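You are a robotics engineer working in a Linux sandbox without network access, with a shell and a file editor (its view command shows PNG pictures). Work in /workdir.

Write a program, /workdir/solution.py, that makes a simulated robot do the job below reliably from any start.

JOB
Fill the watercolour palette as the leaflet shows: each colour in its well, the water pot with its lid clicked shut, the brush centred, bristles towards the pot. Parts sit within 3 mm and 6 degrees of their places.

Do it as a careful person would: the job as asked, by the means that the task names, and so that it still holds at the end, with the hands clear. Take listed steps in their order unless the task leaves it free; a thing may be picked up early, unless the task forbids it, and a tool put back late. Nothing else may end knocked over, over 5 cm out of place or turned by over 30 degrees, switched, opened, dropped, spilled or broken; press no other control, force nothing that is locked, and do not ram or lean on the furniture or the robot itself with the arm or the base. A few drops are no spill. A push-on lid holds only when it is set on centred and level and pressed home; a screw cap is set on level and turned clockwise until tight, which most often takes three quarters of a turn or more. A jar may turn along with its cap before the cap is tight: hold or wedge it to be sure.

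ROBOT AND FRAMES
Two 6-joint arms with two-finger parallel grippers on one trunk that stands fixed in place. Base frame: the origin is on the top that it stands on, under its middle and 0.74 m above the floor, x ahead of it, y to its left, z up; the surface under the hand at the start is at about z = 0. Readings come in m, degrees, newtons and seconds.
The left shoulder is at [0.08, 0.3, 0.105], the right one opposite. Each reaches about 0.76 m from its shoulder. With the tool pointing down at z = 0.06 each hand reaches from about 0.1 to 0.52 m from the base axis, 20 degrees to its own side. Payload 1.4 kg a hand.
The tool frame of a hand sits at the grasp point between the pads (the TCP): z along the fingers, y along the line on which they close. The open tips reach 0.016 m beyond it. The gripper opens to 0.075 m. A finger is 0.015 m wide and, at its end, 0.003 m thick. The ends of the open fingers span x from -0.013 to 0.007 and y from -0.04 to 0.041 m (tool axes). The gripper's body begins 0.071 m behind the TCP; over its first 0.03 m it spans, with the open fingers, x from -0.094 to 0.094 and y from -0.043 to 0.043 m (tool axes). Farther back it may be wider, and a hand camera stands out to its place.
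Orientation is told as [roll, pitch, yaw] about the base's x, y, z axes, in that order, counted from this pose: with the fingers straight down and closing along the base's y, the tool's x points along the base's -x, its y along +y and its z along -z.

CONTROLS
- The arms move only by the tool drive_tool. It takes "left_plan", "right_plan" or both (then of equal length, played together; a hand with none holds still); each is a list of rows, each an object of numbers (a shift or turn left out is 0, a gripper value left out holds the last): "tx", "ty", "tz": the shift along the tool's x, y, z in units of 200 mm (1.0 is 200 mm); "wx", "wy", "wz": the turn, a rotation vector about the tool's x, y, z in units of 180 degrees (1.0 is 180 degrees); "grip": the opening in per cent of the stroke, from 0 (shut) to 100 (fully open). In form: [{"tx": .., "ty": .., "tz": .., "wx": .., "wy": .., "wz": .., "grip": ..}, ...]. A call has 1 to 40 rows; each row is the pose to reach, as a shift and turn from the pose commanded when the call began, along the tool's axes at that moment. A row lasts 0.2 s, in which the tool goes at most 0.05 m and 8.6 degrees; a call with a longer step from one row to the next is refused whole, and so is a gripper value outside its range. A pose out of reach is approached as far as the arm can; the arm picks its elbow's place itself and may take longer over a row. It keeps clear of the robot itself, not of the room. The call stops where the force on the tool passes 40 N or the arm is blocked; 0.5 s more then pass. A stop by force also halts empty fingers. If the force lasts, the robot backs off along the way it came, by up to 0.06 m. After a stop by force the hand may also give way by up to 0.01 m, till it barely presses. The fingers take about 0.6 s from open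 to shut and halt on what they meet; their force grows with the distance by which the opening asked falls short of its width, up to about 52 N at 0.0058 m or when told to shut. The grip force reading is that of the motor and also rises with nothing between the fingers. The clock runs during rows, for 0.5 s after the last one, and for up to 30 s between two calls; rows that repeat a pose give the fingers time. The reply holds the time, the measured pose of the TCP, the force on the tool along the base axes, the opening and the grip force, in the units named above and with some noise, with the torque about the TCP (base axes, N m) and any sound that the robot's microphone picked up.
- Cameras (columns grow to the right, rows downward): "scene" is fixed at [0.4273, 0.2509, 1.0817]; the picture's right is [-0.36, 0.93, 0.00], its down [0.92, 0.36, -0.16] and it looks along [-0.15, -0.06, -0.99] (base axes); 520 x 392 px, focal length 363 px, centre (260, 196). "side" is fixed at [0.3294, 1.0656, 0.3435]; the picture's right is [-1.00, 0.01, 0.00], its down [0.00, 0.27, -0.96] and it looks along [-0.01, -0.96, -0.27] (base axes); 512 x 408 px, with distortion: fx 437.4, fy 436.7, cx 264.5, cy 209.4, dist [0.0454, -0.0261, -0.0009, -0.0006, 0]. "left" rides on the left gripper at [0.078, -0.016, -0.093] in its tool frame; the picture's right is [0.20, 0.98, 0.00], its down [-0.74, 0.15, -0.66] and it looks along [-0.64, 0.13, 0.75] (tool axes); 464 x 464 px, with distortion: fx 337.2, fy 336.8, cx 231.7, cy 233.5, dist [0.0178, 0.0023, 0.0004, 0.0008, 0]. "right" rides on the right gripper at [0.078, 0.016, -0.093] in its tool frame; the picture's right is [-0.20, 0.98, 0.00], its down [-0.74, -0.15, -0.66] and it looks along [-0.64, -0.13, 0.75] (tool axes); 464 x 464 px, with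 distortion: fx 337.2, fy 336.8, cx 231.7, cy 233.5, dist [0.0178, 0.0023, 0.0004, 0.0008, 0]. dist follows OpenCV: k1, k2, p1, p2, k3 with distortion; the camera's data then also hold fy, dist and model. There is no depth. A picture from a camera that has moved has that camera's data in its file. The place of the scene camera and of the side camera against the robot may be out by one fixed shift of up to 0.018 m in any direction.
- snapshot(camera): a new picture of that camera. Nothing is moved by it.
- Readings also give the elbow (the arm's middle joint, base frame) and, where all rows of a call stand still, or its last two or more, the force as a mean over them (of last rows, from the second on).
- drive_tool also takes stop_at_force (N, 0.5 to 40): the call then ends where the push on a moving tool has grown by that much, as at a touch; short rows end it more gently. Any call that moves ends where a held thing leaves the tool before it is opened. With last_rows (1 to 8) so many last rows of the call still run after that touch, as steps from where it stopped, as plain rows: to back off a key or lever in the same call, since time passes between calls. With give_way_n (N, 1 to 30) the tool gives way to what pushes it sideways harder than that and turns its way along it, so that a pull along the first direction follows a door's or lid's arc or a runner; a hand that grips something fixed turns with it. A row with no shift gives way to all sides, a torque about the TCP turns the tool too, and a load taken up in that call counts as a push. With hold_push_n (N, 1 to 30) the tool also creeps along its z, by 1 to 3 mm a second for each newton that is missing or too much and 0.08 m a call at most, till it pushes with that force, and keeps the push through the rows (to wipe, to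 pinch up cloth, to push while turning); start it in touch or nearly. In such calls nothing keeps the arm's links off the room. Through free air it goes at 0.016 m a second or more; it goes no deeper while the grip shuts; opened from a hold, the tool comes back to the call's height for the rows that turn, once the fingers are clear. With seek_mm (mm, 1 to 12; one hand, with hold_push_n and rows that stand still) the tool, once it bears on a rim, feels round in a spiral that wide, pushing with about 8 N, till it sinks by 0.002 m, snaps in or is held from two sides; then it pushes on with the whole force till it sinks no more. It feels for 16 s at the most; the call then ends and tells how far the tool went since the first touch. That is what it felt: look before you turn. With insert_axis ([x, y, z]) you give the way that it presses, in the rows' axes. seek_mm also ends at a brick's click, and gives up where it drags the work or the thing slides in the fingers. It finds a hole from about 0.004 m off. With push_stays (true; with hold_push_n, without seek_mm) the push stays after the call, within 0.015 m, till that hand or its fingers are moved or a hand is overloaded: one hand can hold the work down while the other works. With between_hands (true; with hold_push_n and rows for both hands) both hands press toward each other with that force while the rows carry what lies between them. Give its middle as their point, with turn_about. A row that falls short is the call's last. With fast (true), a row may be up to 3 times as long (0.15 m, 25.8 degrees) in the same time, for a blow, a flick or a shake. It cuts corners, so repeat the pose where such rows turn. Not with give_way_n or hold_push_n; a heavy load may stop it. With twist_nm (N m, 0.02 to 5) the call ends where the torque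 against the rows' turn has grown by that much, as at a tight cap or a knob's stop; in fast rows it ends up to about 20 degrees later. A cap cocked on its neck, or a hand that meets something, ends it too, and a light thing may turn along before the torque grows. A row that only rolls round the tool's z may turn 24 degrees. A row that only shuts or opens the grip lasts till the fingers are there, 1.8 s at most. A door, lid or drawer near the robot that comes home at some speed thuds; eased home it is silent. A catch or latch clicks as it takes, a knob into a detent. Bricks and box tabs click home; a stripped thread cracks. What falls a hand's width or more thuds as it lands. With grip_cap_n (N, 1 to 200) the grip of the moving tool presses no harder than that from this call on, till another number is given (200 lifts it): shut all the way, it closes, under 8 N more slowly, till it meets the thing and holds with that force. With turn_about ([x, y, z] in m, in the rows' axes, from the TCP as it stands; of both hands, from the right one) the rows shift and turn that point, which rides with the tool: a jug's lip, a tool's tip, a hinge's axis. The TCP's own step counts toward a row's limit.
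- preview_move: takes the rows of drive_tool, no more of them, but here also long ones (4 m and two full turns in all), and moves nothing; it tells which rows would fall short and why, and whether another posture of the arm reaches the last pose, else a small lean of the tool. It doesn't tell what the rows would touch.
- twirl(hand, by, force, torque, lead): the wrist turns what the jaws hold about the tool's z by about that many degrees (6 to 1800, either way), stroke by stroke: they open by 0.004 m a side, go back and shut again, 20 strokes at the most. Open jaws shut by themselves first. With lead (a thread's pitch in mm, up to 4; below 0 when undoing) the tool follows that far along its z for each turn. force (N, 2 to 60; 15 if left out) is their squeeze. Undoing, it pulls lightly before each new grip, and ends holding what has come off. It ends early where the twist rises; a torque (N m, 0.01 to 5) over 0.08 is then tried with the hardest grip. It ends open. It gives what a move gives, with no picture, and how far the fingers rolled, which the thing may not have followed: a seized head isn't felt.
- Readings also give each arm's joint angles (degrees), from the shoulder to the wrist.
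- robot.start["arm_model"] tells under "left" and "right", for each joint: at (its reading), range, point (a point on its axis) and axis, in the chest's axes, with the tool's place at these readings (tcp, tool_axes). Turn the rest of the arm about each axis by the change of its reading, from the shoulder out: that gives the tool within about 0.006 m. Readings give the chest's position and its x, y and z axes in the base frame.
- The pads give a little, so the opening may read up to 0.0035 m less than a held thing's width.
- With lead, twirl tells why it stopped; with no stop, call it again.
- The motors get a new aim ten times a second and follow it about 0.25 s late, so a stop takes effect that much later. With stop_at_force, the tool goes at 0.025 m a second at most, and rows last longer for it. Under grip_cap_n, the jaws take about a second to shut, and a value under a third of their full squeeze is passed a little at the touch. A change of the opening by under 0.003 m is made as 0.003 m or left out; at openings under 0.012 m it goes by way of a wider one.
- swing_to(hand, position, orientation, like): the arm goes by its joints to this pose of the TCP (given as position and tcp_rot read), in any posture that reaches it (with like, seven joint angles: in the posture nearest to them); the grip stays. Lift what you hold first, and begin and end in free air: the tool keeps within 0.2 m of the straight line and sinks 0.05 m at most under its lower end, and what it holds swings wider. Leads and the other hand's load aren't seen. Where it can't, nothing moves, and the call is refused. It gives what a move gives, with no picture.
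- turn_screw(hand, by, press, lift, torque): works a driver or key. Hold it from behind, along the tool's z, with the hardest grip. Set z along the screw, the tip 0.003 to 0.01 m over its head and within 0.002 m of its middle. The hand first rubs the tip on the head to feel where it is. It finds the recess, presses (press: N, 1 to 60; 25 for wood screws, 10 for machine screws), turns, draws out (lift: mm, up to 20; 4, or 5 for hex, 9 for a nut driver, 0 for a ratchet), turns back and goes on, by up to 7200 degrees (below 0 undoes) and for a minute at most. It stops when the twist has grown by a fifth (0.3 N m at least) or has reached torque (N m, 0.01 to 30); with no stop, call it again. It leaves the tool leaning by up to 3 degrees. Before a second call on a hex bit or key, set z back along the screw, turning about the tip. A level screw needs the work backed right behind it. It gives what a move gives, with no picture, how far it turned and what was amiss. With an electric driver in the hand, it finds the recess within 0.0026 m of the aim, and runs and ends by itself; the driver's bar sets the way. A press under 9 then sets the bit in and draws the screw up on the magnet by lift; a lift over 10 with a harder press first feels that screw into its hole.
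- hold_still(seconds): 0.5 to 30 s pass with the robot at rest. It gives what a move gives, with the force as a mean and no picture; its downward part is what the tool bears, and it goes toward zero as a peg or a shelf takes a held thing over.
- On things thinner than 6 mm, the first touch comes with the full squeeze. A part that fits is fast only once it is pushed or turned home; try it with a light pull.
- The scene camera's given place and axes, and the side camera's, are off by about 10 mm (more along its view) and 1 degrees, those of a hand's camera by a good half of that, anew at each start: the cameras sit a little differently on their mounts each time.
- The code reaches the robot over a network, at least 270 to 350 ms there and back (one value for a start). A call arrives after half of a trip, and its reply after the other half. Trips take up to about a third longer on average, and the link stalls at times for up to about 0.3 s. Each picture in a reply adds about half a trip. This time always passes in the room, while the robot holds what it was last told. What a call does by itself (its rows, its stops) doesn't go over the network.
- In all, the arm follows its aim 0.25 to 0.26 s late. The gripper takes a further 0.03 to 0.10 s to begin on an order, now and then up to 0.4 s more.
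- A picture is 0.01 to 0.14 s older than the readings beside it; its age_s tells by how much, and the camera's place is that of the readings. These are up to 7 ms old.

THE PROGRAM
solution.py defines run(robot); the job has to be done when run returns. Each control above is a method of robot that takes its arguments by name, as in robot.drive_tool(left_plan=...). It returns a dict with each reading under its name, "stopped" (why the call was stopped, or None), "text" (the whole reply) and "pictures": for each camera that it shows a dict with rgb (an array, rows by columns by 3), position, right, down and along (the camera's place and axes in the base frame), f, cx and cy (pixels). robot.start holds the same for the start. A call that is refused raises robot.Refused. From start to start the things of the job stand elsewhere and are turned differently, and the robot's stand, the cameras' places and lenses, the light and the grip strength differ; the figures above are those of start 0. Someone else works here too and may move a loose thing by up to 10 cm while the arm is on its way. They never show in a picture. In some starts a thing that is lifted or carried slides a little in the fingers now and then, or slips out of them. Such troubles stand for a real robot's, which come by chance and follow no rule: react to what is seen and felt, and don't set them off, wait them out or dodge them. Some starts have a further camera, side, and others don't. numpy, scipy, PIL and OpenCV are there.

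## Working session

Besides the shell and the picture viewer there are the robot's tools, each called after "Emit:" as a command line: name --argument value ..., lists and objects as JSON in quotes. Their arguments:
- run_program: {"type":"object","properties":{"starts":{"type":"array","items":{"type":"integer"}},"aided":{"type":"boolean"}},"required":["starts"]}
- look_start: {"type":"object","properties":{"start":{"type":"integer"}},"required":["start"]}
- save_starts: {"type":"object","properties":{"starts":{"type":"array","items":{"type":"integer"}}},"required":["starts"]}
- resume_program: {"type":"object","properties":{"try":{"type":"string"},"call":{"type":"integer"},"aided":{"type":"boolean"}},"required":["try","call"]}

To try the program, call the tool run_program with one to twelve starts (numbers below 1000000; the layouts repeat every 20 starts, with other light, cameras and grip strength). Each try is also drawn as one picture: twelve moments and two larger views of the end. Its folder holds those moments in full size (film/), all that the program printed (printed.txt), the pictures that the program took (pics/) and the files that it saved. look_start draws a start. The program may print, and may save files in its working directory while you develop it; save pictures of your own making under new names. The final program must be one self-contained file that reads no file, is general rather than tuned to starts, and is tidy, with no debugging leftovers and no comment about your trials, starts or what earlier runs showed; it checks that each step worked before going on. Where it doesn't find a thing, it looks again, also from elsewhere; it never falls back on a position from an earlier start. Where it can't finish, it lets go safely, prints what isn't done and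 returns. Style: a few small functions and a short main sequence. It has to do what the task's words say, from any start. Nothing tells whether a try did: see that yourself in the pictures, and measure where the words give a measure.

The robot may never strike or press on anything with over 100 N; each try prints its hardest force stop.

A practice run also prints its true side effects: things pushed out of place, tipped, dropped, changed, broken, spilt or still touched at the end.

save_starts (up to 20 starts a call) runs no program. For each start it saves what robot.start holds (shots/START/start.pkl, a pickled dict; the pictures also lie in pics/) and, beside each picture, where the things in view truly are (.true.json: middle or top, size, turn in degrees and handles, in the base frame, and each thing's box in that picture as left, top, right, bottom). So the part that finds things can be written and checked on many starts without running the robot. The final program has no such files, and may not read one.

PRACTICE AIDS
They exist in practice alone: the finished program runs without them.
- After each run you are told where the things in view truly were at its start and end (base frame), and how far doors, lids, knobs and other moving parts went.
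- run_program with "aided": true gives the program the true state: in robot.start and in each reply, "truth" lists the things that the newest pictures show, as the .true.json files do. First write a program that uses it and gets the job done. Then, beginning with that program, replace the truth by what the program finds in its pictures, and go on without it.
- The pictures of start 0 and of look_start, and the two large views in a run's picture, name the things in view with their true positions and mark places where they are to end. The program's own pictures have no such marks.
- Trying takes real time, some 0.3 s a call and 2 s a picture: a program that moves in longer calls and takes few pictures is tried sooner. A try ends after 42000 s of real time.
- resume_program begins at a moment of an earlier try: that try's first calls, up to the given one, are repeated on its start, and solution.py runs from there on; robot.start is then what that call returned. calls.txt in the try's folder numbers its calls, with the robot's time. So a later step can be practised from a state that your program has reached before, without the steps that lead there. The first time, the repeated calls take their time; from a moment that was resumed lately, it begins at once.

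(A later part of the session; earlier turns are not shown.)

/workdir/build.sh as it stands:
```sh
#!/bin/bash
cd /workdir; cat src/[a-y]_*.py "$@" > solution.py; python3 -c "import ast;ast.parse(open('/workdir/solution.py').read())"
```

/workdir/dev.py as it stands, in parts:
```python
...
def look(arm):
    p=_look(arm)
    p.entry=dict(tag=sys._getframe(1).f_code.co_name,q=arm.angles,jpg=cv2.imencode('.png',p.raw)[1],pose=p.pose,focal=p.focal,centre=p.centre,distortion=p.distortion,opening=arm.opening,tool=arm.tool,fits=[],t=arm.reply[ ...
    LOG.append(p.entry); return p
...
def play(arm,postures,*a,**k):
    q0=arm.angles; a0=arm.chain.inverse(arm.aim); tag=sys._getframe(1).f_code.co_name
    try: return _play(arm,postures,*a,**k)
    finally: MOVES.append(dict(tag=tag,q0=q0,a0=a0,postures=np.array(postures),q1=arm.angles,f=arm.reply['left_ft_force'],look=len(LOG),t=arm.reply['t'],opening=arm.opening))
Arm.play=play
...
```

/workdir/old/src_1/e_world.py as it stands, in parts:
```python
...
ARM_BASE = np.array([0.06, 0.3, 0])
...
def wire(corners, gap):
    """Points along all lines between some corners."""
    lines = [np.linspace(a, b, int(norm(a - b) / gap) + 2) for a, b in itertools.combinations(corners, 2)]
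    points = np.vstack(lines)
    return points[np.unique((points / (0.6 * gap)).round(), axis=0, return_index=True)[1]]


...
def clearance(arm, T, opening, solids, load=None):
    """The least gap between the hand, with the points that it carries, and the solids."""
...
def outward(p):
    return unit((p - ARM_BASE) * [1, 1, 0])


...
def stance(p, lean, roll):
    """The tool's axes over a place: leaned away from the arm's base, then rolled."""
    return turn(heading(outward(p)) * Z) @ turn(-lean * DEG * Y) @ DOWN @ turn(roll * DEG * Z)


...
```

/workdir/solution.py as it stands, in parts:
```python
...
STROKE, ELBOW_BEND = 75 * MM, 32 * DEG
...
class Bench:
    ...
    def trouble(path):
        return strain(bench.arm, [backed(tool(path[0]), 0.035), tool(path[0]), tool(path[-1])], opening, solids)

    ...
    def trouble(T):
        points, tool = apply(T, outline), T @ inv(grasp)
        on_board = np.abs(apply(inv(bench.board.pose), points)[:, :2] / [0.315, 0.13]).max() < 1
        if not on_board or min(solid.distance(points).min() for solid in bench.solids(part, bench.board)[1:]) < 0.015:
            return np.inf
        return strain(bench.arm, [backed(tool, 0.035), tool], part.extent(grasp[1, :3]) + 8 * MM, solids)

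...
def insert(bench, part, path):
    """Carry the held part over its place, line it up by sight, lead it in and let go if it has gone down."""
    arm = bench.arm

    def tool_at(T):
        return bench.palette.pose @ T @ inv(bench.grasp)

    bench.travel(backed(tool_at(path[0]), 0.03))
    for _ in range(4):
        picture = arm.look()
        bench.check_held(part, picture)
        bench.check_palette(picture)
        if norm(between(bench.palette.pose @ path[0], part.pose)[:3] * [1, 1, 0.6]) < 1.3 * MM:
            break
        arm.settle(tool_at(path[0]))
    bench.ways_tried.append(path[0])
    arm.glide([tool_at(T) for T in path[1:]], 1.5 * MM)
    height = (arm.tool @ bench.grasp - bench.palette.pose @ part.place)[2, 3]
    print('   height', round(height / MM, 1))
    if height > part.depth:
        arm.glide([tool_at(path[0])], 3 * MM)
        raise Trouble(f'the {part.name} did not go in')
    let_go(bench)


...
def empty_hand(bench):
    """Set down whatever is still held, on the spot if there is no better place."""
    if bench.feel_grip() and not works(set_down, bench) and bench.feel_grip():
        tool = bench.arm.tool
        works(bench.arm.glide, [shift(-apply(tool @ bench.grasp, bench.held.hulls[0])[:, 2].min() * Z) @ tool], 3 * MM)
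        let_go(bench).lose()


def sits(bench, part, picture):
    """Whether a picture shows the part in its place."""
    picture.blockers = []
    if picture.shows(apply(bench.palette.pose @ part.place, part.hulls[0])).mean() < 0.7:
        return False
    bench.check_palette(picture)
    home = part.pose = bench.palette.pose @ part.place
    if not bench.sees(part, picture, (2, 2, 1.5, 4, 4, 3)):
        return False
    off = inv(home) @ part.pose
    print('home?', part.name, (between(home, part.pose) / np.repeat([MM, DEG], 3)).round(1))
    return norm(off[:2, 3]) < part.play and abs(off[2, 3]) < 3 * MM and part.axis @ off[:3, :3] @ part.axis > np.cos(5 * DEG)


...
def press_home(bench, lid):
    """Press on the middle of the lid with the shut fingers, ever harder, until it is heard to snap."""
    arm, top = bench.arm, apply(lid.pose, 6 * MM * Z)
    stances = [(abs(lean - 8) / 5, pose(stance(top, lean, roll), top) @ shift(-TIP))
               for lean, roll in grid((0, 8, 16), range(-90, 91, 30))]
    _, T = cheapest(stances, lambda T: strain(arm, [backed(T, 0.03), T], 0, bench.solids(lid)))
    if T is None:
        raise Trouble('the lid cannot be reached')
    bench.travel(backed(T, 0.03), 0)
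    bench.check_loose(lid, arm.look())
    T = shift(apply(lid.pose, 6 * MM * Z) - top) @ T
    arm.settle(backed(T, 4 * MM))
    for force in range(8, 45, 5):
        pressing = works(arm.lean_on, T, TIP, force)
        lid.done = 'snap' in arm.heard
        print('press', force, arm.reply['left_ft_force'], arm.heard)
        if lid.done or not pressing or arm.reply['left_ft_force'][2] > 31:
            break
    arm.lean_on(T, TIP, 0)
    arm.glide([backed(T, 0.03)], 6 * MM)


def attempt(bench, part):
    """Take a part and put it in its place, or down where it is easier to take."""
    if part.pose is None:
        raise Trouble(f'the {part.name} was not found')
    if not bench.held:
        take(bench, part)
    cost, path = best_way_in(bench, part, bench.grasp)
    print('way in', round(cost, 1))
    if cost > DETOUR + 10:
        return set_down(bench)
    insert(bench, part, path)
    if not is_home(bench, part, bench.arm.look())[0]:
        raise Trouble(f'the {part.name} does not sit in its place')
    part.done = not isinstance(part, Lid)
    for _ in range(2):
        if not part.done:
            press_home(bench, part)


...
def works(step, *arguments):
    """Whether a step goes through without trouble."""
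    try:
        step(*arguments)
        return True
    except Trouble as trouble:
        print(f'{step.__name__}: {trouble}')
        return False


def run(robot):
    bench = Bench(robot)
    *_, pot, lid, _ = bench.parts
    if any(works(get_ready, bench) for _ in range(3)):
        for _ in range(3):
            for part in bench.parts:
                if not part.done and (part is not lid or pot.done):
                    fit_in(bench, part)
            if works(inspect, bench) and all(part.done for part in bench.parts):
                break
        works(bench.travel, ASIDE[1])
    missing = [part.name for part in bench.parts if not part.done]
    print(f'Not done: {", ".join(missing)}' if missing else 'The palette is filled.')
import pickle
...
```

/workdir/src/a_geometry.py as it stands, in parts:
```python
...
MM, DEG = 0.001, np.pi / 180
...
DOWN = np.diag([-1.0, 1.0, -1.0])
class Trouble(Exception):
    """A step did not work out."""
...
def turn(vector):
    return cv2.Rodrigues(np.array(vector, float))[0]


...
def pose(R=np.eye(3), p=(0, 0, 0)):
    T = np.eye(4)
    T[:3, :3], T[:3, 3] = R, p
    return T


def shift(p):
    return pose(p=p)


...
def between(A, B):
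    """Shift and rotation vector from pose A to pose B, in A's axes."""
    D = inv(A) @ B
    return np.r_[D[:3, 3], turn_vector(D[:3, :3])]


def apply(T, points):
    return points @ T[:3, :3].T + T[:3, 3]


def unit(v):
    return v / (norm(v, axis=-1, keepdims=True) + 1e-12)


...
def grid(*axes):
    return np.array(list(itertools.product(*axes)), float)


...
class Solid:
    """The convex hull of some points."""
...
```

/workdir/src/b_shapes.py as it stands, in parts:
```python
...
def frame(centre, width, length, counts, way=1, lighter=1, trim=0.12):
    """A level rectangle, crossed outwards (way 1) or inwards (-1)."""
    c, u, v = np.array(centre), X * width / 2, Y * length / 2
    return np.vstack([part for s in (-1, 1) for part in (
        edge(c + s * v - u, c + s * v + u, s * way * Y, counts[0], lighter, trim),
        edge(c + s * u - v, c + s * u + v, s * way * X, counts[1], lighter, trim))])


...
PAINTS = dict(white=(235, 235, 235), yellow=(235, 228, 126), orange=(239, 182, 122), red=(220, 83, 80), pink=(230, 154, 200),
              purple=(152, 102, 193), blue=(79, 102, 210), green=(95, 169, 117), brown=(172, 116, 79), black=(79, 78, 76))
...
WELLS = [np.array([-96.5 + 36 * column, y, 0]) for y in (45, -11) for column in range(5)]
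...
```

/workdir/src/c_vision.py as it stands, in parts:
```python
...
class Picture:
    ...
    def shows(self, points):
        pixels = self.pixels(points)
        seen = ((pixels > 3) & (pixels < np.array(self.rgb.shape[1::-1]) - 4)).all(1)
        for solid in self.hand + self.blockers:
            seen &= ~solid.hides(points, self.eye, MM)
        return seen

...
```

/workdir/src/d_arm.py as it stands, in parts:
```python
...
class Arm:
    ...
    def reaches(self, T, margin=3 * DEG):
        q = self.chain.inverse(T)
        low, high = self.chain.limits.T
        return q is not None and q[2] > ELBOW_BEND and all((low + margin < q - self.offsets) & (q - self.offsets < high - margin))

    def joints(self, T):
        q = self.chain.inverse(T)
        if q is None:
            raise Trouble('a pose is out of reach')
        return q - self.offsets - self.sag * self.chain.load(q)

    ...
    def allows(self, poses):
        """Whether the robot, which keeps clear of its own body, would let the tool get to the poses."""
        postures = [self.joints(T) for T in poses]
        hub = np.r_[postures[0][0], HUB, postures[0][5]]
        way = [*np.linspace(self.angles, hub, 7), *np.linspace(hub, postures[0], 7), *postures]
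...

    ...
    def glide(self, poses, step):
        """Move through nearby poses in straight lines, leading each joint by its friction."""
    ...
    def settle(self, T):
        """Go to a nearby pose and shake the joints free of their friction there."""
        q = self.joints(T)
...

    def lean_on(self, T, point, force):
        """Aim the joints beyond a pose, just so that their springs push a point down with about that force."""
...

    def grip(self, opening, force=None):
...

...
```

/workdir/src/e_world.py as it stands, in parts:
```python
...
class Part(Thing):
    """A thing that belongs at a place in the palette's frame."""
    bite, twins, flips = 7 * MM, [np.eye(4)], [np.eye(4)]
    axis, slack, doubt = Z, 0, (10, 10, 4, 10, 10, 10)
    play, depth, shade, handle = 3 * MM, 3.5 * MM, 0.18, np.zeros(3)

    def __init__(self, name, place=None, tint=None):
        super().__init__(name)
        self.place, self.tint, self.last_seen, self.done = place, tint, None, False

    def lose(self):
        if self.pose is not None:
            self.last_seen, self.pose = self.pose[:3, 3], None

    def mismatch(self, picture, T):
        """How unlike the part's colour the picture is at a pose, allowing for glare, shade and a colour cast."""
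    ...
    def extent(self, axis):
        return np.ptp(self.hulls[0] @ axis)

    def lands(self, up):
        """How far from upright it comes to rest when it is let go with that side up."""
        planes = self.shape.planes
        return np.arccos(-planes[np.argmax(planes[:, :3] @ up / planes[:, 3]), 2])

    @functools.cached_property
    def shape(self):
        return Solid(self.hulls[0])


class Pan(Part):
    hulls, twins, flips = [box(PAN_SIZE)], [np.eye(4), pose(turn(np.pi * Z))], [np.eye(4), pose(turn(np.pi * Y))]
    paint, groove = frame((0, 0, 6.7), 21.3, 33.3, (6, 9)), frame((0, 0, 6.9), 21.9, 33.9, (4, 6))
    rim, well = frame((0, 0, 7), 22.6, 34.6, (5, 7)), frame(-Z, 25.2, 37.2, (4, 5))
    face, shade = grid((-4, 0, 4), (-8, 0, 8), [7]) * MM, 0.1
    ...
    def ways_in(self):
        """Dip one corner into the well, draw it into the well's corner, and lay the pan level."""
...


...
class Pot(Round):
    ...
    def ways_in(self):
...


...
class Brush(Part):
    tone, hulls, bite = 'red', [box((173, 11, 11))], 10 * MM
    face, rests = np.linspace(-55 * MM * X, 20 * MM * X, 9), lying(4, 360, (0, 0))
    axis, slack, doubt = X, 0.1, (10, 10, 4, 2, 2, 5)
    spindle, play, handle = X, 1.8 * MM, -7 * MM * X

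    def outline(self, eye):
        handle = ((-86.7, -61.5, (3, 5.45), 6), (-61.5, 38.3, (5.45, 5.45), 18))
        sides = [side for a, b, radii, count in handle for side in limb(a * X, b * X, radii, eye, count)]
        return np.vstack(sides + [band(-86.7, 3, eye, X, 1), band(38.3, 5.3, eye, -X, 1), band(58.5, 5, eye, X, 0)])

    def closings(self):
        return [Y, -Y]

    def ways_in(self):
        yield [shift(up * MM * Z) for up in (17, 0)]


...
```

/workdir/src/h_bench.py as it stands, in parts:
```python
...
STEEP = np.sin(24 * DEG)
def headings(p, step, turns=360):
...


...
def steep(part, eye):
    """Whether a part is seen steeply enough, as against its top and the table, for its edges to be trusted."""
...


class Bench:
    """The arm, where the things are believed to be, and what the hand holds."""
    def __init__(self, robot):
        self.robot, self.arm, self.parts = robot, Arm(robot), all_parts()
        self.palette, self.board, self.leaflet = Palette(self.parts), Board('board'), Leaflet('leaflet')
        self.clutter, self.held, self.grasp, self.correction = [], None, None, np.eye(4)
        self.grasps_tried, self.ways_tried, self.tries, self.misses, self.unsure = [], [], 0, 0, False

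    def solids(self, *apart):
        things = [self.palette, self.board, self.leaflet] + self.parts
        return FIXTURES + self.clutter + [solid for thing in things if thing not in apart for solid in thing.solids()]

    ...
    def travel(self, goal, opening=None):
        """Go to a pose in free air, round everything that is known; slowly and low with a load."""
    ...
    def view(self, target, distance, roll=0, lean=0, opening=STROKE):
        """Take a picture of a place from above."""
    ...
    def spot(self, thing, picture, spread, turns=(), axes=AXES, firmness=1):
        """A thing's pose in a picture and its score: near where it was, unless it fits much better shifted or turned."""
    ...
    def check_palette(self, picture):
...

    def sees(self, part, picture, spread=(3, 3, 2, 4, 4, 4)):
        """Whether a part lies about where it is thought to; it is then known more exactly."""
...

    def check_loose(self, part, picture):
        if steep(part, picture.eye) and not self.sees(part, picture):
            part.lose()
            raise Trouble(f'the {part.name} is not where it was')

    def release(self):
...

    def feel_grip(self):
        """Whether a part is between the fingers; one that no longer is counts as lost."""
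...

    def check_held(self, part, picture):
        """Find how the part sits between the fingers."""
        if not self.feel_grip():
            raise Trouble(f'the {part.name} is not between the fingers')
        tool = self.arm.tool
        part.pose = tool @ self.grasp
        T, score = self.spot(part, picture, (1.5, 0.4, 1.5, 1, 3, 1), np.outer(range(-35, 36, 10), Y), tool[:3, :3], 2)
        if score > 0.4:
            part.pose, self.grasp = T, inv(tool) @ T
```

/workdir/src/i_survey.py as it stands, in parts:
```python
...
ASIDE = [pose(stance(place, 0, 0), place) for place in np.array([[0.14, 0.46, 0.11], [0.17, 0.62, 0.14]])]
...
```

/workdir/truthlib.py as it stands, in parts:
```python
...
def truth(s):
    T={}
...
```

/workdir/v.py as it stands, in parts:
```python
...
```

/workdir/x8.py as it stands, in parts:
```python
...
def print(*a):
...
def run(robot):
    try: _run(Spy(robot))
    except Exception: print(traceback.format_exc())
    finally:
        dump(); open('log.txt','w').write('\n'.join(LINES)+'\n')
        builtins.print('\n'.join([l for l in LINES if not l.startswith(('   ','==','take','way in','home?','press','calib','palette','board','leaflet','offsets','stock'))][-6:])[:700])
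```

```bash
cd /workdir && cat s.py g.py w.py lib.py t22.py && ls runs && python3 s.py 016 | head -120
```

```text
import sys,glob,re,itertools
for d in sorted(glob.glob(f'/workdir/runs/{sys.argv[1]}_start*'),key=lambda d:int(d.split('start')[1])):
    L=open(d+'/log.txt').read().split('\n'); out=[]; look=0
    for l in L:
        m=re.match(r'   #(\d+)',l)
        if m: look=m.group(1)
        if re.match(r'(\w+: |Traceback|Not done|The pal)',l): out.append((re.sub(r'\(left hand\)|; the commanded.*|attempt: (the )?| \(the readings.*','',l)[:70],look))
    print(d.split('/')[-1], ' | '.join(f"{k} #{g[0][1]}"+(f' x{len(g)}' if len(g)>1 else '') for k,g in ((k,list(g)) for k,g in itertools.groupby(out,key=lambda x:x[0]))))
import sys,re
run,lo,hi=sys.argv[1],int(sys.argv[2]),int(sys.argv[3]); look=0
for l in open(f'/workdir/runs/{run}/log.txt'):
    m=re.match(r'   #(\d+)',l)
    if m: look=int(m.group(1))
    if lo<=look<=hi and not l.startswith(('palette ','board ','leaflet ','calib','stock {}')): print(re.sub(r'\s+',' ',l.rstrip())[:150],end=' ' if False else '\n')
"""python3 w.py RUN 'start:look,...' cols scale [crop]"""
from v import *
import functools
load=functools.lru_cache(None)(load)
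def tile(run,i,k,crop):
    l=load(run)['looks'][i]; im=cv2.imdecode(l['jpg'],1); im=cv2.resize(im,None,fx=k,fy=k,interpolation=cv2.INTER_CUBIC if k>1 else cv2.INTER_AREA)
    for f,col in zip(l['fits'],[(0,255,0),(0,0,255),(255,0,255)]*30):
        for u in (f['px']+0.5)*k-0.5: cv2.circle(im,tuple((u*16).round().astype(int)),11,col,-1,cv2.LINE_AA,4)
    if crop: im=im[int(crop[1]*k):int(crop[3]*k),int(crop[0]*k):int(crop[2]*k)]
    return im,f"{run[9:]}:{i} {l['tag'][:6]} "+' '.join(f"{f['name'][:3]} {f['score']:.2f}" for f in l['fits'][:2])
if __name__=='__main__':
    a=sys.argv; crop=eval(a[5]) if len(a)>5 else None
    T=[tile(f'{a[1]}_start{x.split(":")[0]}',int(x.split(':')[1]),float(a[4]),crop) for x in a[2].split(',')]
    mont([t[0] for t in T],cols=int(a[3]),labels=[t[1] for t in T],scale=1)
import glob,pickle,sys,time
from truthlib import *
from mont import mont
for f in sorted(glob.glob('/workdir/src/[a-y]_*.py')): exec(compile(open(f).read(),f,'exec'))
np.set_printoptions(precision=2,suppress=True,linewidth=170)
class FakeRobot:
    def __init__(s,n): s.start=start(n)
def overlay(pic,items,crop=None,scale=2):
    im=cv2.resize(np.clip(pic.rgb,0,255).astype(np.uint8),None,fx=scale,fy=scale,interpolation=cv2.INTER_CUBIC)
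    for outline,T,col in items:
        rows,at,n=pic.trace(outline,T); seen=pic.shows(apply(T,rows[:,:3]))
        for u in (at[seen]+0.5)*scale-0.5: cv2.circle(im,tuple((u*16).round().astype(int)),14,col,-1,cv2.LINE_AA,4)
    if crop is not None:
        c,h=crop; c=(np.clip(pic.pixels(c),h,np.array(pic.rgb.shape[1::-1])-h)*scale).astype(int); h=int(h*scale); im=im[c[1]-h:c[1]+h,c[0]-h:c[0]+h]
    return im
def pic_of(l):
    p=Picture.__new__(Picture); p.rgb=l['rgb'].astype(np.float32); p.focal=l['focal']; p.centre=l['centre']; p.distortion=np.array(l['distortion']); p.pose=l['pose']
    p.blockers=[]; p.hand=[Solid(apply(l['tool'],h)) for h in hand_hulls(l['opening'])]; return p
def mmdeg(v): return v*np.repeat([1000,57.296],3)
from v import load
def pic(l):
    d=dict(l); d['rgb']=cv2.GaussianBlur(cv2.imdecode(l['jpg'],1).astype(np.float32),(0,0),0.7); return pic_of(d)
PARTS={p.name:p for p in all_parts()}
from lib import *
import sys
run=sys.argv[1]; st=int(run.split('start')[1])
L=load(run); arm=Arm(FakeRobot(st%20))
lo,hi=int(sys.argv[2]),int(sys.argv[3])
for m in L['moves']:
    if lo<=m['look']<=hi:
        A=arm.chain.forward(m['postures'][-1]); B=arm.chain.forward(m['q1'])
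        print(m['look'],m['tag'],len(m['postures']),'aim',(A[:3,3]*1000).round(0),'err',((B-A)[:3,3]*1000).round(1),'dq',np.degrees(m['q1']-m['postures'][-1]).round(1),'q',np.degrees(m['q1']).round(0),m['f'])
002_start1
003_start0
004_start0
004_start3
004_start8
005_start3
006_start3
007_start12
007_start18
008_start12
009_start12
010_start12
011_start0
011_start3
014_start1
015_start1
015_start2
015_start4
016_start0
016_start11
016_start12
016_start13
016_start14
016_start17
016_start19
016_start2
016_start3
016_start5
016_start6
016_start7
017_start14
016_start0 white pan does not sit in its place #42 | yellow pan lies otherwise than it seemed #52 x3 | there is no way to take the yellow pan #56 x7 | red pan is not where it was #66 x2 | red pan lies otherwise than it seemed #73 x8 | water pot did not go in #139 | lid is not where it was #144 | lid did not go in #152 | brush lies otherwise than it seemed #158 | brush does not sit in its place #164 | brush is not where it was #169 x5 | brush does not sit in its place #192 x3 | there is no way to take the yellow pan #219 x10 | red pan lies otherwise than it seemed #222 x10 | brush is not where it was #239 x5 | there is no way to take the yellow pan #270 x10 | red pan lies otherwise than it seemed #272 x10 | Not done: yellow pan, red pan #294
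016_start2 stopped in row 12 : the held thing left the tool #45 | orange pan lies otherwise than it seemed #55 x2 | orange pan is not where it was #59 | orange pan is not between the fingers #72 | orange pan lies otherwise than it seemed #83 x2 | orange pan is not where it was #87 | orange pan lies otherwise than it seemed #97 | orange pan is not where it was #100 | brush lies otherwise than it seemed #176 | brush does not sit in its place #195 x3 | brush lies otherwise than it seemed #218 x4 | brush does not sit in its place #230 | brush lies otherwise than it seemed #233 | orange pan is not where it was #238 | there is no way to take the orange pan #238 x9 | orange pan lies otherwise than it seemed #262 | there is no way to take the orange pan #262 x9 | brush does not sit in its place #269 | brush is not where it was #274 | Not done: orange pan, brush #287
016_start3 red pan did not go in #51 x2 | stopped in row 6 : the force on the tool passed its limit at 41 N #57 | take_stock: the arm did not get where it was sent #57 | blue pan is not where it was #84 | water pot did not go in #126 | brush lies otherwise than it seemed #139 | brush does not sit in its place #146 x6 | brush lies otherwise than it seemed #194 | The palette is filled. #209
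016_start5 stopped in row 13 : the held thing left the tool #22 | white pan did not go in #32 | yellow pan lies otherwise than it seemed #38 x6 | yellow pan is not where it was #46 | yellow pan lies otherwise than it seemed #51 x3 | brush lies otherwise than it seemed #143 | there is no way to take the yellow pan #156 x20 | Not done: yellow pan #165
016_start6 white pan lies otherwise than it seemed #25 | yellow pan lies otherwise than it seemed #34 x5 | yellow pan is not where it was #43 | yellow pan lies otherwise than it seemed #47 x4 | blue pan lies otherwise than it seemed #84 x9 | brown pan lies otherwise than it seemed #109 x10 | water pot did not go in #139 | brush does not sit in its place #160 x7 | brush is not between the fingers #216 | take_stock: stopped in row 4 : the held thing left the tool #216 | brush was not found #216 | brush does not sit in its place #224 | yellow pan lies otherwise than it seemed #233 | yellow pan is not where it was #234 | yellow pan lies otherwise than it seemed #237 x4 | yellow pan is not where it was #245 | yellow pan lies otherwise than it seemed #248 | yellow pan is not where it was #249 | yellow pan lies otherwise than it seemed #253 | brown pan lies otherwise than it seemed #263 x6 | a pose is out of reach #274 | brown pan lies otherwise than it seemed #277 x3 | brush does not sit in its place #286 x7 | brush is not between the fingers #343 | take_stock: stopped in row 4 : the held thing left the tool #343 | brush was not found #343 | brush does not sit in its place #351 | yellow pan lies otherwise than it seemed #358 | yellow pan did not go in #366 | brown pan lies otherwise than it seemed #376 x2 | a pose is out of reach #378 | brown pan lies otherwise than it seemed #380 x3 | a pose is out of reach #385 | brown pan lies otherwise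 than it seemed #386 | a pose is out of reach #389 | brown pan lies otherwise than it seemed #391 | brush does not sit in its place #397 x3 | stopped in row 3 : the held thing left the tool #418 | brush does not sit in its place #425 x3 | stopped in row 3 : the held thing left the tool #446 | brush is not between the fingers #450 | take_stock: stopped in row 4 : the held thing left the tool #450 | brush was not found #450 | inspect: the palette is not where it was #453 | Not done: brown pan, brush #453
016_start7 white pan lies otherwise than it seemed #16 | yellow pan lies otherwise than it seemed #26 | yellow pan did not go in #33 | arm did not get where it was sent #104 | take_stock: the arm did not get where it was sent #104 | stopped in row 40 : the force on the tool passed its limit at 42 N #105 | water pot did not go in #138 x2 | lid lies otherwise than it seemed #145 | The palette is filled. #167
016_start11 yellow pan is not where it was #34 | yellow pan lies otherwise than it seemed #36 x2 | yellow pan is not where it was #38 x2 | yellow pan lies otherwise than it seemed #42 | there is no way to take the yellow pan #42 x4 | pink pan did not go in #66 | stopped in row 12 : the arm was blocked (arm near the robot's body) #88 | green pan is not between the fingers #92 | take_stock: the arm did not get where it was sent #92 | green pan was not found #92 | arm did not get where it was sent #92 x2 | brush does not sit in its place #144 | brush is not where it was #149 x2 | brush does not sit in its place #161 | brush is not where it was #166 | brush does not sit in its place #173 | brush is not where it was #178 | brush does not sit in its place #187 | brush is not where it was #192 x2 | there is no way to take the yellow pan #199 x10 | brush is not where it was #203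 x8 | brush does not sit in its place #238 | brush is not where it was #243 | there is no way to take the yellow pan #246 x10 | brush is not where it was #250 | brush does not sit in its place #257 | brush is not where it was #262 x8 | Not done: yellow pan, brush #293
016_start12 yellow pan is not between the fingers #29 | stopped in row 9 : the held thing left the tool #71 | The palette is filled. #143
016_start13 white pan does not sit in its place #25 | white pan lies otherwise than it seemed #26 x2 | a pose is out of reach #41 | stopped in row 18 : the force on the tool passed its limit at 40 N #42 | palette is not where it was #49 | brown pan lies otherwise than it seemed #105 | water pot did not go in #134 x9 | brush lies otherwise than it seemed #164 | brush does not sit in its place #172 | brush lies otherwise than it seemed #178 x3 | there is no way to take the brush #182 | brush does not sit in its place #190 | brush lies otherwise than it seemed #195 | brush does not sit in its place #201 x2 | brush lies otherwise than it seemed #219 | brush is not where it was #221 x3 | brush does not sit in its place #238 | brush lies otherwise than it seemed #242 | brush does not sit in its place #248 x2 | brush lies otherwise than it seemed #261 | brush does not sit in its place #268 x4 | brush is not where it was #307 x2 | brush does not sit in its place #320 | brush lies otherwise than it seemed #323 | brush is not where it was #326 | brush lies otherwise than it seemed #328 | brush does not sit in its place #337 | Not done: brush #344
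016_start14 red pan lies otherwise than it seemed #51 x10 | arm did not get where it was sent #97 x10 | palette is not where it was #125 | black pan did not go in #128 x2 | palette is not where it was #134 | water pot did not go in #150 x4 | brush lies otherwise than it seemed #169 | brush does not sit in its place #176 x2 | brush lies otherwise than it seemed #187 | brush is not where it was #190 x2 | brush does not sit in its place #201 | brush is not where it was #206 | brush does not sit in its place #213 | brush is not where it was #218 | red pan lies otherwise than it seemed #224 x10 | arm did not get where it was sent #247 x10 | brush is not where it was #264 x4 | brush does not sit in its place #284 | brush is not where it was #289 x5 | red pan lies otherwise than it seemed #309 | a pose is out of reach #313 | red pan lies otherwise than it seemed #314 x3 | a pose is out of reach #320 | red pan lies otherwise than it seemed #321 x4 | arm did not get where it was sent #329 x10 | brush is not where it was #347 x7 | brush lies otherwise than it seemed #373 x2 | brush does not sit in its place #382 | Not done: red pan, green pan, brush #388
016_start17 red pan lies otherwise than it seemed #41 x3 | a pose is out of reach #45 | red pan is not where it was #47 x2 | red pan lies otherwise than it seemed #53 x3 | red pan is not where it was #57 | arm did not get where it was sent #67 x10 | water pot did not go in #106 | brush does not sit in its place #129 x2 | red pan is not where it was #151 x3 | red pan lies otherwise than it seemed #159 | a pose is out of reach #160 | red pan lies otherwise than it seemed #162 x5 | stopped in row 29 : the arm was blocked (arm near the robot's body) #166 | arm did not get where it was sent #166 x9 | red pan lies otherwise than it seemed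 #170 x4 | there is no way to take the red pan #173 x6 | stopped in row 32 : the arm was blocked (arm near the robot's body) #173 | arm did not get where it was sent #173 x9 | Not done: red pan, purple pan #176
016_start19 a pose is out of reach #94 | brown pan lies otherwise than it seemed #97 x2 | water pot did not go in #123 x10 | brush lies otherwise than it seemed #145 | brush does not sit in its place #154 x2 | brush is not where it was #166 | water pot did not go in #193 x2 | lid lies otherwise than it seemed #203 x2 | The palette is filled. #217
```

View /workdir/start0/pics/000_scene.png

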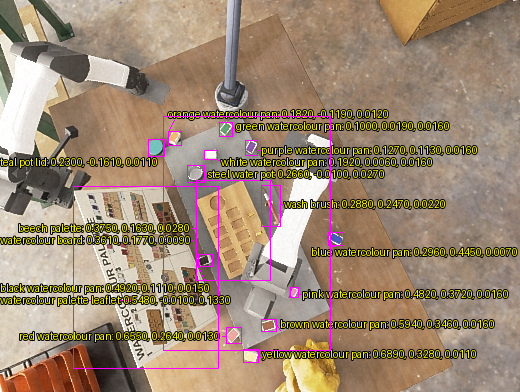

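```bash
cd /workdir && cat > src/j_plan.py <<'EOF'


# ---------------------------------------------------------------- planning grasps
# A grasp is the part's pose in the tool's frame. Costs are in rough points of risk.

TIP = np.array([0.5, 0, 16]) * MM
DETOUR, TOO_HARD = 25, 35
ASKEW = np.array([0 * X, 10 * X, -10 * X, 10 * Z, -10 * Z, 20 * X, -20 * X])


def backed(T, distance):
    """A pose of the tool drawn back between upward and its own axis."""
    return shift(distance * unit(Z - T[:3, 2])) @ T


def cheapest(plans, costs):
    """The least total cost and its plan. A plan's costs come one by one, and only while they can still matter."""
    queue = [(0, index, plan, costs(plan)) for index, plan in enumerate(plans)]
    while queue and queue[0][0] < np.inf:
        total, index, plan, pending = queue[0]
        cost = next(pending, None)
        if cost is None:
            return total, plan
        heapq.heapreplace(queue, (total + cost, index, plan, pending))
    return np.inf, None


def strain(arm, poses, opening, solids):
    """A cost for poses of the tool that are near the joints' limits or near the solids."""
    if not all(arm.reaches(T) for T in poses):
        return np.inf
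    gap = min(clearance(arm, T, opening, solids) for T in poses)
    _, _, elbow, _, _, roll = np.abs([arm.joints(T) for T in poses]).max(0) / DEG
    return np.inf if gap < -2 * MM else max(5 - gap / MM, 0) ** 2 / 2 + (roll / 80) ** 2 + max(elbow - 130, 0) / 3


def cramp(arm, poses):
    """A cost for poses of the tool where the robot might halt it for being too near to its own body."""
    last = poses[-1]
    if arm.joints(last)[2] < ELBOW_FOLD - 3 * DEG and norm(last[:2, 3]) > 0.22:
        return 0
    if not arm.allows(poses):
        return np.inf
    return 0 if arm.allows(poses + [shift(-8 * MM * Z - 6 * MM * outward(last[:3, 3])) @ last]) else 15


def best_way_in(bench, part, grasp):
    """The cost of the easiest way into the part's place, and its poses along it in the palette's frame."""
    solids, opening = bench.solids(part), part.extent(grasp[1, :3]) + 7 * MM
    steepness = unit(apply(inv(grasp), bench.arm.mount[:3, 3]))[2]

    def costs(path):
        first, last = (bench.palette.pose @ T @ inv(grasp) for T in (path[0], path[-1]))
        failed = sum(norm(T[:3, 3] - path[0][:3, 3]) < MM for T in bench.ways_tried)
        yield 10 * (1 + first[2, 2]) + 3 * failed + 60 * max(0.55 - steepness, 0)
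        poses = [backed(first, 0.025), first, last]
        yield strain(bench.arm, poses, opening, solids)
        yield cramp(bench.arm, poses)

    return cheapest(part.paths if steepness > STEEP else [], costs)


def free_places(bench):
    """The roomiest places on the board within easy reach."""
    places = apply(bench.board.pose, grid(np.arange(-280, 281, 20), np.arange(-100, 101, 20), [0]) * MM)
    room = np.min([solid.distance(places + 8 * MM * Z) for solid in bench.solids(bench.board, bench.held)[1:]], 0)
    return places[np.argsort(0.2 * np.abs(norm(places - ARM_BASE, axis=1) - 0.35) - np.minimum(room, 0.07))[:30:6]]


def best_way_down(bench, part, grasp):
    """The cost of setting the part down so that it lies more as it should, and its pose there."""
    solids, others = bench.solids(part), bench.solids(part, bench.board)[1:]
    goal, outline, plans = bench.palette.pose @ part.place, wire(part.hulls[0], 12 * MM), []
    places = free_places(bench)
    for lean in range(-40, 41, 10):
        R, *near = (DOWN @ turn((lean + more) * DEG * Y) @ grasp[:3, :3] for more in (0, -12, 12))
        drop = part.extent(R[2]) / 2
        cost = DETOUR + abs(lean) / 5 + 12 * max(part.lands(other[2]) for other in near) + 300 * drop
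        plans += [(cost, T @ pose(R, drop * Z)) for place in places for T in headings(place, 20)]

    def costs(plan):
        cost, T = plan
        yield cost + 5 * min(apart(T, goal @ twin) for twin in part.twins[:2])
        points, poses = apply(T, outline), [backed(T @ inv(grasp), back) for back in (0.035, 0)]
        on_board = np.abs(apply(inv(bench.board.pose), points)[:, :2] / [0.315, 0.13]).max() < 1
        yield 0 if on_board and min(solid.distance(points).min() for solid in others) > 0.015 else np.inf
        yield strain(bench.arm, poses, part.extent(grasp[1, :3]) + 8 * MM, solids)
        yield cramp(bench.arm, poses)

    cost, plan = cheapest(plans, costs)
    return cost, plan and plan[1]


def choose_grasp(bench, part):
    """The best way to take a part where it lies: the grasp to aim at, the one that it gives, and the opening."""
    solids, up, closings = bench.solids(part), part.up(), part.closings()

    @functools.cache
    def grasp(closing, lean, askew=0):
        across, down = closings[closing], part.bite - 6 * MM * abs(np.sin(lean * DEG))
        tip = pose(np.c_[np.cross(up, across), across, -up], part.handle + (part.extent(up) / 2 - down) * up)
        return shift(TIP) @ inv(tip @ pose(turn(lean * DEG * Y) @ turn(ASKEW[askew] * DEG)))

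    @functools.cache
    def onward(way, closing, lean):
        return way(bench, part, grasp(closing, lean))[0]

    def opening(closing, askew, spare):
        return min(part.extent(closings[closing]) + (spare + norm(ASKEW[askew]) / 4) * MM, STROKE)

    def costs(plan):
        closing, lean, askew, spare = plan
        yield abs(lean) / 5 + norm(ASKEW[askew]) / 1.5 + 60 / spare - 3
        T = part.pose @ inv(grasp(closing, lean, askew))
        yield 4 * sum(apart(T, tried) < 25 * DEG for tried in bench.grasps_tried)
        poses = [backed(T, back) for back in (0.03, 0.01, 0)]
        yield strain(bench.arm, poses, opening(closing, askew, spare), solids)
        way_in = onward(best_way_in, closing, lean)
        yield min(way_in, DETOUR)
        if way_in > DETOUR:
            yield (way_in if way_in < TOO_HARD else onward(best_way_down, closing, lean)) - DETOUR
        yield cramp(bench.arm, poses)

    cost, plan = cheapest(itertools.product(range(len(closings)), range(-70, 71, 5), range(len(ASKEW)), (20, 14, 9)), costs)
    print('take', part.name, round(cost, 1), plan)
    if plan is None:
        raise Trouble(f'there is no way to take the {part.name}')
    closing, lean, askew, spare = plan
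    return grasp(closing, lean, askew), grasp(closing, lean), opening(closing, askew, spare)
EOF
cat > src/k_handle.py <<'EOF'


# ---------------------------------------------------------------- handling the parts

GRIP_FORCE = 15


def as_planned(planned, goal):
    """A pose that has been corrected by sight, as long as it is near the one that was found to be clear."""
    if norm(between(planned, goal) / np.repeat([15 * MM, 10 * DEG], 3)) > 1:
        raise Trouble('things lie otherwise than they seemed')
    return goal


def close_in(bench, part, aim, opening):
    """Bring the open fingers round a part, by sight as far as it shows well."""
    arm, planned = bench.arm, part.pose @ inv(aim)
    bench.grasps_tried.append(planned)
    bench.travel(backed(planned, 0.03), opening)
    bench.check_loose(part, arm.look())
    for distance in (0.008, 0, 0):
        arm.settle(backed(as_planned(planned, part.pose @ inv(aim)), distance))
        bench.follows(part, arm.look())
        if norm(between(arm.tool, part.pose @ inv(aim))[:3]) < 1.6 * MM:
            break


def take(bench, part, roll):
    """Look at a part from above, grip it and lift it."""
    arm = bench.arm
    bench.check_loose(part, bench.view(part.pose[:3, 3], part.distance, roll, opening=55 * MM))
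    aim, grasp, opening = choose_grasp(bench, part)
    close_in(bench, part, aim, opening)
    arm.grip(0, GRIP_FORCE)
    seen = inv(arm.tool) @ part.pose
    squared = turn(np.cross(seen[:3, :3] @ grasp[1, :3], Y)) @ seen[:3, :3]
    bench.held, bench.grasp = part, pose(squared, seen[:3, 3] - Y * apply(seen, part.handle)[1])
    bench.misses, arm.heard = 0, ''
    if not bench.feel_grip():
        arm.grip(opening)
    arm.glide([backed(arm.tool, 0.02)], 8 * MM)
    bench.check_held(part, arm.look())


def let_go(bench):
    arm = bench.arm
    arm.grip(arm.opening + 8 * MM)
    part = bench.release()
    arm.glide([backed(arm.tool, 0.012), backed(arm.tool, 0.03)], 6 * MM)
    return part


def insert(bench, part, path):
    """Carry the held part over its place, line it up by sight, lead it in and let go if it has gone down."""
    arm = bench.arm

    def tool_at(T):
        return bench.palette.pose @ T @ inv(bench.grasp)

    planned = tool_at(path[0])
    bench.travel(backed(planned, 0.015))
    for _ in range(4):
        picture = arm.look()
        bench.check_held(part, picture)
        bench.check_palette(picture)
        if norm(between(bench.palette.pose @ path[0], part.pose)[:3] * [1, 1, 0.6]) < 1.3 * MM:
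            break
        arm.settle(as_planned(planned, tool_at(path[0])))
    bench.ways_tried.append(path[0])
    bench.misses += 1
    arm.glide([tool_at(T) for T in path[1:]], 1.5 * MM)
    height = (arm.tool @ bench.grasp - bench.palette.pose @ part.place)[2, 3]
    print('   height', round(height / MM, 1))
    if height > part.depth:
        arm.glide([tool_at(path[0])], 3 * MM)
        raise Trouble(f'the {part.name} did not go in')
    let_go(bench)


def set_down(bench):
    """Put the held part on a free place, to be looked for and taken anew."""
    _, T = best_way_down(bench, bench.held, bench.grasp)
    if T is None:
        raise Trouble(f'there is no place to set the {bench.held.name} down')
    bench.travel(backed(T @ inv(bench.grasp), 0.02))
    bench.arm.glide([shift(height * MM * Z) @ T @ inv(bench.grasp) for height in (8, -1)], 3 * MM)
    let_go(bench).lose()
    bench.unsure = True


def empty_hand(bench):
    """Set down whatever is still held, on the spot if there is no better place."""
    if bench.feel_grip() and not works(set_down, bench) and bench.feel_grip():
        tool = bench.arm.tool
        works(bench.arm.glide, [shift(-apply(tool @ bench.grasp, bench.held.hulls[0])[:, 2].min() * Z) @ tool], 3 * MM)
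        let_go(bench).lose()


def sits(bench, part, picture):
    """Whether a picture shows the part in its place."""
    picture.blockers, part.pose = [], bench.palette.pose @ part.place
    if not steep(part, picture.eye) or picture.shows(apply(part.pose, part.hulls[0] / 2)).mean() < 0.7:
        return False
    bench.check_palette(picture)
    home = part.pose = bench.palette.pose @ part.place
    if not bench.sees(part, picture, (2, 2, 1.5, 4, 4, 3)):
        return False
    off = inv(home) @ part.pose
    print('home?', part.name, (between(home, part.pose) / np.repeat([MM, DEG], 3)).round(1))
    return norm(off[:2, 3]) < part.play and abs(off[2, 3]) < 3 * MM and part.axis @ off[:3, :3] @ part.axis > np.cos(5 * DEG)


def is_home(bench, part, picture):
    """Whether the part sits in its place, by this picture or else by one from above."""
    return sits(bench, part, picture) or sits(bench, part, bench.view((bench.palette.pose @ part.place)[:3, 3], part.distance))


def press_home(bench, lid):
    """Press on the middle of the lid with the shut fingers, ever harder, until it is heard to snap."""
    arm, top, solids = bench.arm, apply(lid.pose, 6 * MM * Z), bench.solids(lid)

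    def costs(T):
        yield abs(np.arccos(-T[2, 2]) / DEG - 8) / 5
        yield strain(arm, [backed(T, 0.03), T], 0, solids)

    stances = [pose(stance(top, lean, roll), top) @ shift(-TIP) for lean, roll in grid((1, 8, 16, 24), range(-90, 91, 30))]
    _, T = cheapest(stances, costs)
    if T is None:
        raise Trouble('the lid cannot be reached')
    bench.travel(backed(T, 0.03), 0)
    bench.check_loose(lid, arm.look())
    T = shift(apply(lid.pose, 6 * MM * Z) - top) @ T
    arm.settle(backed(T, 4 * MM))
    for force in range(8, 45, 5):
        pressing = works(arm.lean_on, T, TIP, force)
        lid.done = 'snap' in arm.heard
        print('press', force, arm.reply['left_ft_force'], arm.heard)
        if lid.done or not pressing or arm.reply['left_ft_force'][2] > 31:
            break
    arm.lean_on(T, TIP, 0)
    arm.glide([backed(T, 0.03)], 6 * MM)


def next_to_take(bench, part):
    """A stray part that lies on the part's place, else the part itself."""
    place = apply(bench.palette.pose @ part.place, wire(part.hulls[0], 6 * MM))
    strays = [other for other in bench.parts if other is not part and not other.done]
    return next((other for other in strays if any(solid.distance(place).min() < 2 * MM for solid in other.solids())), part)


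def attempt(bench, part, roll):
    """Take a part and put it in its place, or down where it is easier to take."""
    if not bench.held:
        take(bench, next_to_take(bench, part), roll)
    cost, path = best_way_in(bench, part, bench.grasp)
    print('way in', round(cost, 1))
    if bench.held is not part or cost + 15 * bench.misses > TOO_HARD:
        return set_down(bench)
    insert(bench, part, path)
    if not is_home(bench, part, bench.arm.look()):
        raise Trouble(f'the {part.name} does not sit in its place')
    part.done = not isinstance(part, Lid)
    for _ in range(2):
        if not part.done:
            press_home(bench, part)


def fit_in(bench, part):
    """Keep at a part until it is in its place, looking round anew whenever something has gone astray."""
    bench.grasps_tried, bench.ways_tried, searches = [], [], 0
    for roll in (0, 70, -70) * 4:
        bench.feel_grip()
        if part.pose is None or bench.unsure:
            works(take_stock, bench)
        if part.pose is None:
            searches += 1
        else:
            works(attempt, bench, part, roll)
        if part.done or searches == 2:
            break
    works(empty_hand, bench)


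def inspect(bench):
    """Look over the parts that were put in, and take note of any that are mixed up or no longer sit there."""
    *pans, pot, lid, brush = bench.parts
    picture = bench.view(apply(bench.palette.pose, np.mean(WELLS, 0) * MM), 0.18)
    bench.check_palette(picture)
    placed = [(pan, pan.pose) for pan in pans if pan.done]
    costs = [[pan.mismatch(picture, T) - 0.5 * (pan is other) for other, T in placed] for pan, _ in placed]
    print('colours', np.diag(costs).round(1))
    for (pan, _), index in zip(placed, linear_sum_assignment(np.reshape(costs, (len(placed),) * 2))[1]):
        pan.done, pan.pose = pan is placed[index][0], placed[index][1]
    for part in pans + [pot] * (not lid.done) + [brush]:
        part.done = part.done and is_home(bench, part, picture)


def works(step, *arguments):
    """Whether a step goes through without trouble."""
    try:
        step(*arguments)
        return True
    except Trouble as trouble:
        print(f'{step.__name__}: {trouble}')
        return False


def fill(bench, parts, rounds):
    """Put parts in their places in their order, and go over them again until all are seen to sit there."""
    *_, pot, lid, _ = bench.parts
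    for _ in range(rounds):
        for part in parts:
            if not part.done and (part is not lid or pot.done):
                fit_in(bench, part)
        if works(inspect, bench) and all(part.done for part in parts):
            break


def run(robot):
    bench = Bench(robot)
    if any(works(get_ready, bench) for _ in range(3)):
        fill(bench, bench.parts[:len(PAINTS)], 2)
        fill(bench, bench.parts, 3)
        works(bench.travel, ASIDE[1])
    missing = [part.name for part in bench.parts if not part.done]
    print(f'Not done: {", ".join(missing)}' if missing else 'The palette is filled.')
EOF
python3 - <<'EOF'
import re
def sub(f,a,b,n=1):
    s=open(f).read(); assert s.count(a)>=1,(f,a); open(f,'w').write(s.replace(a,b,n))
sub('src/a_geometry.py','import functools\n','import functools\nimport heapq\n')
sub('src/a_geometry.py','def apply(T, points):','''def apart(A, B):
    """The angle between the attitudes of two poses."""
    return np.arccos(np.clip((np.sum(A[:3, :3] * B[:3, :3]) - 1) / 2, -1, 1))


def apply(T, points):''')
sub('src/e_world.py','''    @functools.cached_property
    def shape(self):
        return Solid(self.hulls[0])
''','''    @functools.cached_property
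    def shape(self):
        return Solid(self.hulls[0])

    @functools.cached_property
    def paths(self):
        """Chains of its poses, in the palette's frame, that lead it into its place."""
        return [[self.place @ step @ twin for step in way] for twin in self.twins for way in self.ways_in()]
''')
sub('src/e_world.py',"    axis, slack, doubt = Z, 0, (10, 10, 4, 10, 10, 10)\n","    axis, slack, doubt, distance = Z, 0, (10, 10, 4, 10, 10, 10), 0.15\n")
sub('src/e_world.py',"    axis, slack, doubt = X, 0.1, (10, 10, 4, 2, 2, 5)\n","    axis, slack, doubt, distance = X, 0.1, (10, 10, 4, 2, 2, 5), 0.19\n")
sub('src/h_bench.py',"self.grasps_tried, self.ways_tried, self.tries, self.misses, self.unsure = [], [], 0, 0, False","self.grasps_tried, self.ways_tried, self.misses, self.unsure = [], [], 0, False")
sub('src/h_bench.py',"def solids(self, *apart):","def solids(self, *left_out):")
sub('src/h_bench.py',"if thing not in apart for","if thing not in left_out for")
sub('src/h_bench.py','''    def check_loose(self, part, picture):
        if steep(part, picture.eye) and not self.sees(part, picture):
''','''    def follows(self, part, picture):
        """As before, but a flat view tells nothing against it."""
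        return not steep(part, picture.eye) or self.sees(part, picture)

    def check_loose(self, part, picture):
        if not self.follows(part, picture):
''')
sub('src/h_bench.py','''        T, score = self.spot(part, picture, (1.5, 0.4, 1.5, 1, 3, 1), np.outer(range(-35, 36, 10), Y), tool[:3, :3], 2)
        if score > 0.4:
            part.pose, self.grasp = T, inv(tool) @ T
''','''        if steep(part, picture.eye):
            T, score = self.spot(part, picture, (1.5, 0.4, 1.5, 1, 3, 1), np.outer(range(-35, 36, 10), Y), tool[:3, :3], 2)
            if score > 0.4:
                part.pose, self.grasp = T, inv(tool) @ T
''')
sub('x8.py',"'offsets','stock'","'offsets','stock','colours'")
EOF
./build.sh dev.py x8.py; cat truthlib.py; grep -n "def holds" -A12 old/src_016/e_world.py
```

```text
import json,glob,pickle,numpy as np
def truth(s):
    T={}
    for f in sorted(glob.glob(f'/workdir/shots/{s}/pics/*.true.json')):
        for t in json.load(open(f))['things']: T[t['name']]=t
    return T
def start(s): return pickle.load(open(f'/workdir/shots/{s}/start.pkl','rb'))
83:    def holds(self):
84-        """Pairs of a closing direction and an upward one, in its own frame."""
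85-        up = AXES[np.abs(self.pose[2, :3]).argmax()]
86-        return [(side * axis, up * np.sign(self.pose[2, :3] @ up)) for axis in AXES if not axis @ up for side in (-1, 1)]
87-
88-    def extent(self, axis):
89-        return np.ptp(self.hulls[0] @ axis)
90-
91-    def lands(self, up):
92-        """How far from upright it comes to rest when it is let go with that side up."""
93-        planes = self.shape.planes
94-        return np.arccos(-planes[np.argmax(planes[:, :3] @ up / planes[:, 3]), 2])
95-
--
128:    def holds(self):
129-        if abs(self.pose[2, 2]) < 0.7:
130-            up = unit(self.pose[2, :3] * [1, 1, 0])
131-            return [(side * np.cross(Z, up), up) for side in (-1, 1)]
132-        return [(across, Z * np.sign(self.pose[2, 2])) for across in ring(16)]
133-
134-
135-class Pot(Round):
136-    tone, hulls, bite = 'grey', [drum(22, -18, 18)], 15 * MM
137-    face, rests = ring(8) * 12 * MM + 18 * MM * Z, [AXES] + lying(15, 360, (15, 0), (90, 0))
138-
139-    def outline(self, eye):
140-        blur = max(0.5, 4 * norm(eye))
--
178:    def holds(self):
179-        return [(side * Y, Z) for side in (-1, 1)]
180-
181-    def ways_in(self):
182-        yield [shift(up * MM * Z) for up in (17, 0)]
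183-
184-
185-def all_parts():
186-    """The parts in the order of the leaflet's steps, each with its place."""
187-    pans = [Pan(f'{colour} pan', shift((well + Z) * MM), PAINTS[colour]) for colour, well in zip(PAINTS, WELLS)]
188-    return pans + [Pot('water pot', shift((POT_WELL + 8 * Z) * MM), (175, 173, 169)),
189-                   Lid('lid', shift((POT_WELL + 23 * Z) * MM), (108, 176, 169)),
190-                   Brush('brush', shift(np.array([1.4, -56, 10.5]) * MM), (200, 100, 85))]
```

```bash
cd /workdir && wc -l src/* && grep -n "def apart\|def follows\|def paths\|import heapq" src/*.py && python3 -c "
from truthlib import *
T=truth(0)
for k,v in T.items(): print(k,{a:b for a,b in v.items() if a not in ('name','box')})
" | cut -c1-260; nproc; grep -l "choose_grasp" t*.py
```

```text
  120 src/a_geometry.py
   86 src/b_shapes.py
  126 src/c_vision.py
  195 src/d_arm.py
  210 src/e_world.py
   90 src/f_clear.py
   29 src/g_calibrate.py
  118 src/h_bench.py
  181 src/i_survey.py
  129 src/j_plan.py
  226 src/k_handle.py
 1510 total
src/a_geometry.py:2:import heapq
src/a_geometry.py:59:def apart(A, B):
src/e_world.py:109:    def paths(self):
src/h_bench.py:89:    def follows(self, part, picture):
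beech palette {'centre': [0.375, 0.163, 0.028], 'size': [0.25, 0.15, 0.037], 'yaw': -135.0, 'tilt': 0, 'foot_top_z': [0.009, 0.046]}
white watercolour pan {'centre': [0.192, 0.006, 0.016], 'size': [0.024, 0.036, 0.014], 'yaw': 26.0, 'tilt': 0, 'foot_top_z': [0.009, 0.023]}
yellow watercolour pan {'centre': [0.689, 0.328, 0.011], 'size': [0.024, 0.036, 0.014], 'yaw': 3.0, 'tilt': 14, 'foot_top_z': [0.0, 0.023]}
orange watercolour pan {'centre': [0.182, -0.119, 0.012], 'size': [0.024, 0.036, 0.014], 'yaw': 88.0, 'tilt': 15, 'foot_top_z': [0.0, 0.024]}
red watercolour pan {'centre': [0.655, 0.264, 0.013], 'size': [0.024, 0.036, 0.014], 'yaw': -114.0, 'tilt': 18, 'foot_top_z': [0.0, 0.026]}
pink watercolour pan {'centre': [0.482, 0.372, 0.016], 'size': [0.024, 0.036, 0.014], 'yaw': -8.0, 'tilt': 0, 'foot_top_z': [0.009, 0.023]}
purple watercolour pan {'centre': [0.127, 0.113, 0.016], 'size': [0.024, 0.036, 0.014], 'yaw': -97.0, 'tilt': 0, 'foot_top_z': [0.009, 0.023]}
blue watercolour pan {'centre': [0.296, 0.445, 0.007], 'size': [0.024, 0.036, 0.014], 'yaw': 171.0, 'tilt': 0, 'foot_top_z': [0.0, 0.014]}
green watercolour pan {'centre': [0.1, 0.019, 0.016], 'size': [0.024, 0.036, 0.014], 'yaw': 74.0, 'tilt': 0, 'foot_top_z': [0.009, 0.023]}
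brown watercolour pan {'centre': [0.594, 0.346, 0.016], 'size': [0.024, 0.036, 0.014], 'yaw': -143.0, 'tilt': 0, 'foot_top_z': [0.009, 0.023]}
black watercolour pan {'centre': [0.492, 0.111, 0.015], 'size': [0.024, 0.036, 0.014], 'yaw': 41.0, 'tilt': 28, 'foot_top_z': [0.0, 0.03]}
steel water pot {'centre': [0.266, -0.01, 0.027], 'size': [0.044, 0.044, 0.036], 'yaw': 131.0, 'tilt': 0, 'foot_top_z': [0.009, 0.045]}
wash brush {'centre': [0.288, 0.247, 0.022], 'size': [0.173, 0.012, 0.012], 'yaw': -135.0, 'tilt': 9, 'foot_top_z': [0.016, 0.029]}
teal pot lid {'centre': [0.23, -0.161, 0.011], 'size': [0.05, 0.05, 0.012], 'yaw': 155.0, 'tilt': 11, 'foot_top_z': [-0.002, 0.023]}
watercolour board {'centre': [0.361, 0.177, 0.009], 'size': [0.64, 0.27, 0.019], 'yaw': -135.0, 'tilt': 0, 'foot_top_z': [0.0, 0.019]}
watercolour palette leaflet {'centre': [0.548, -0.01, 0.133], 'size': [0.42, 0.193, 0.265], 'yaw': -135.0, 'tilt': 0, 'foot_top_z': [0.0, 0.265]}
2
t20.py
```

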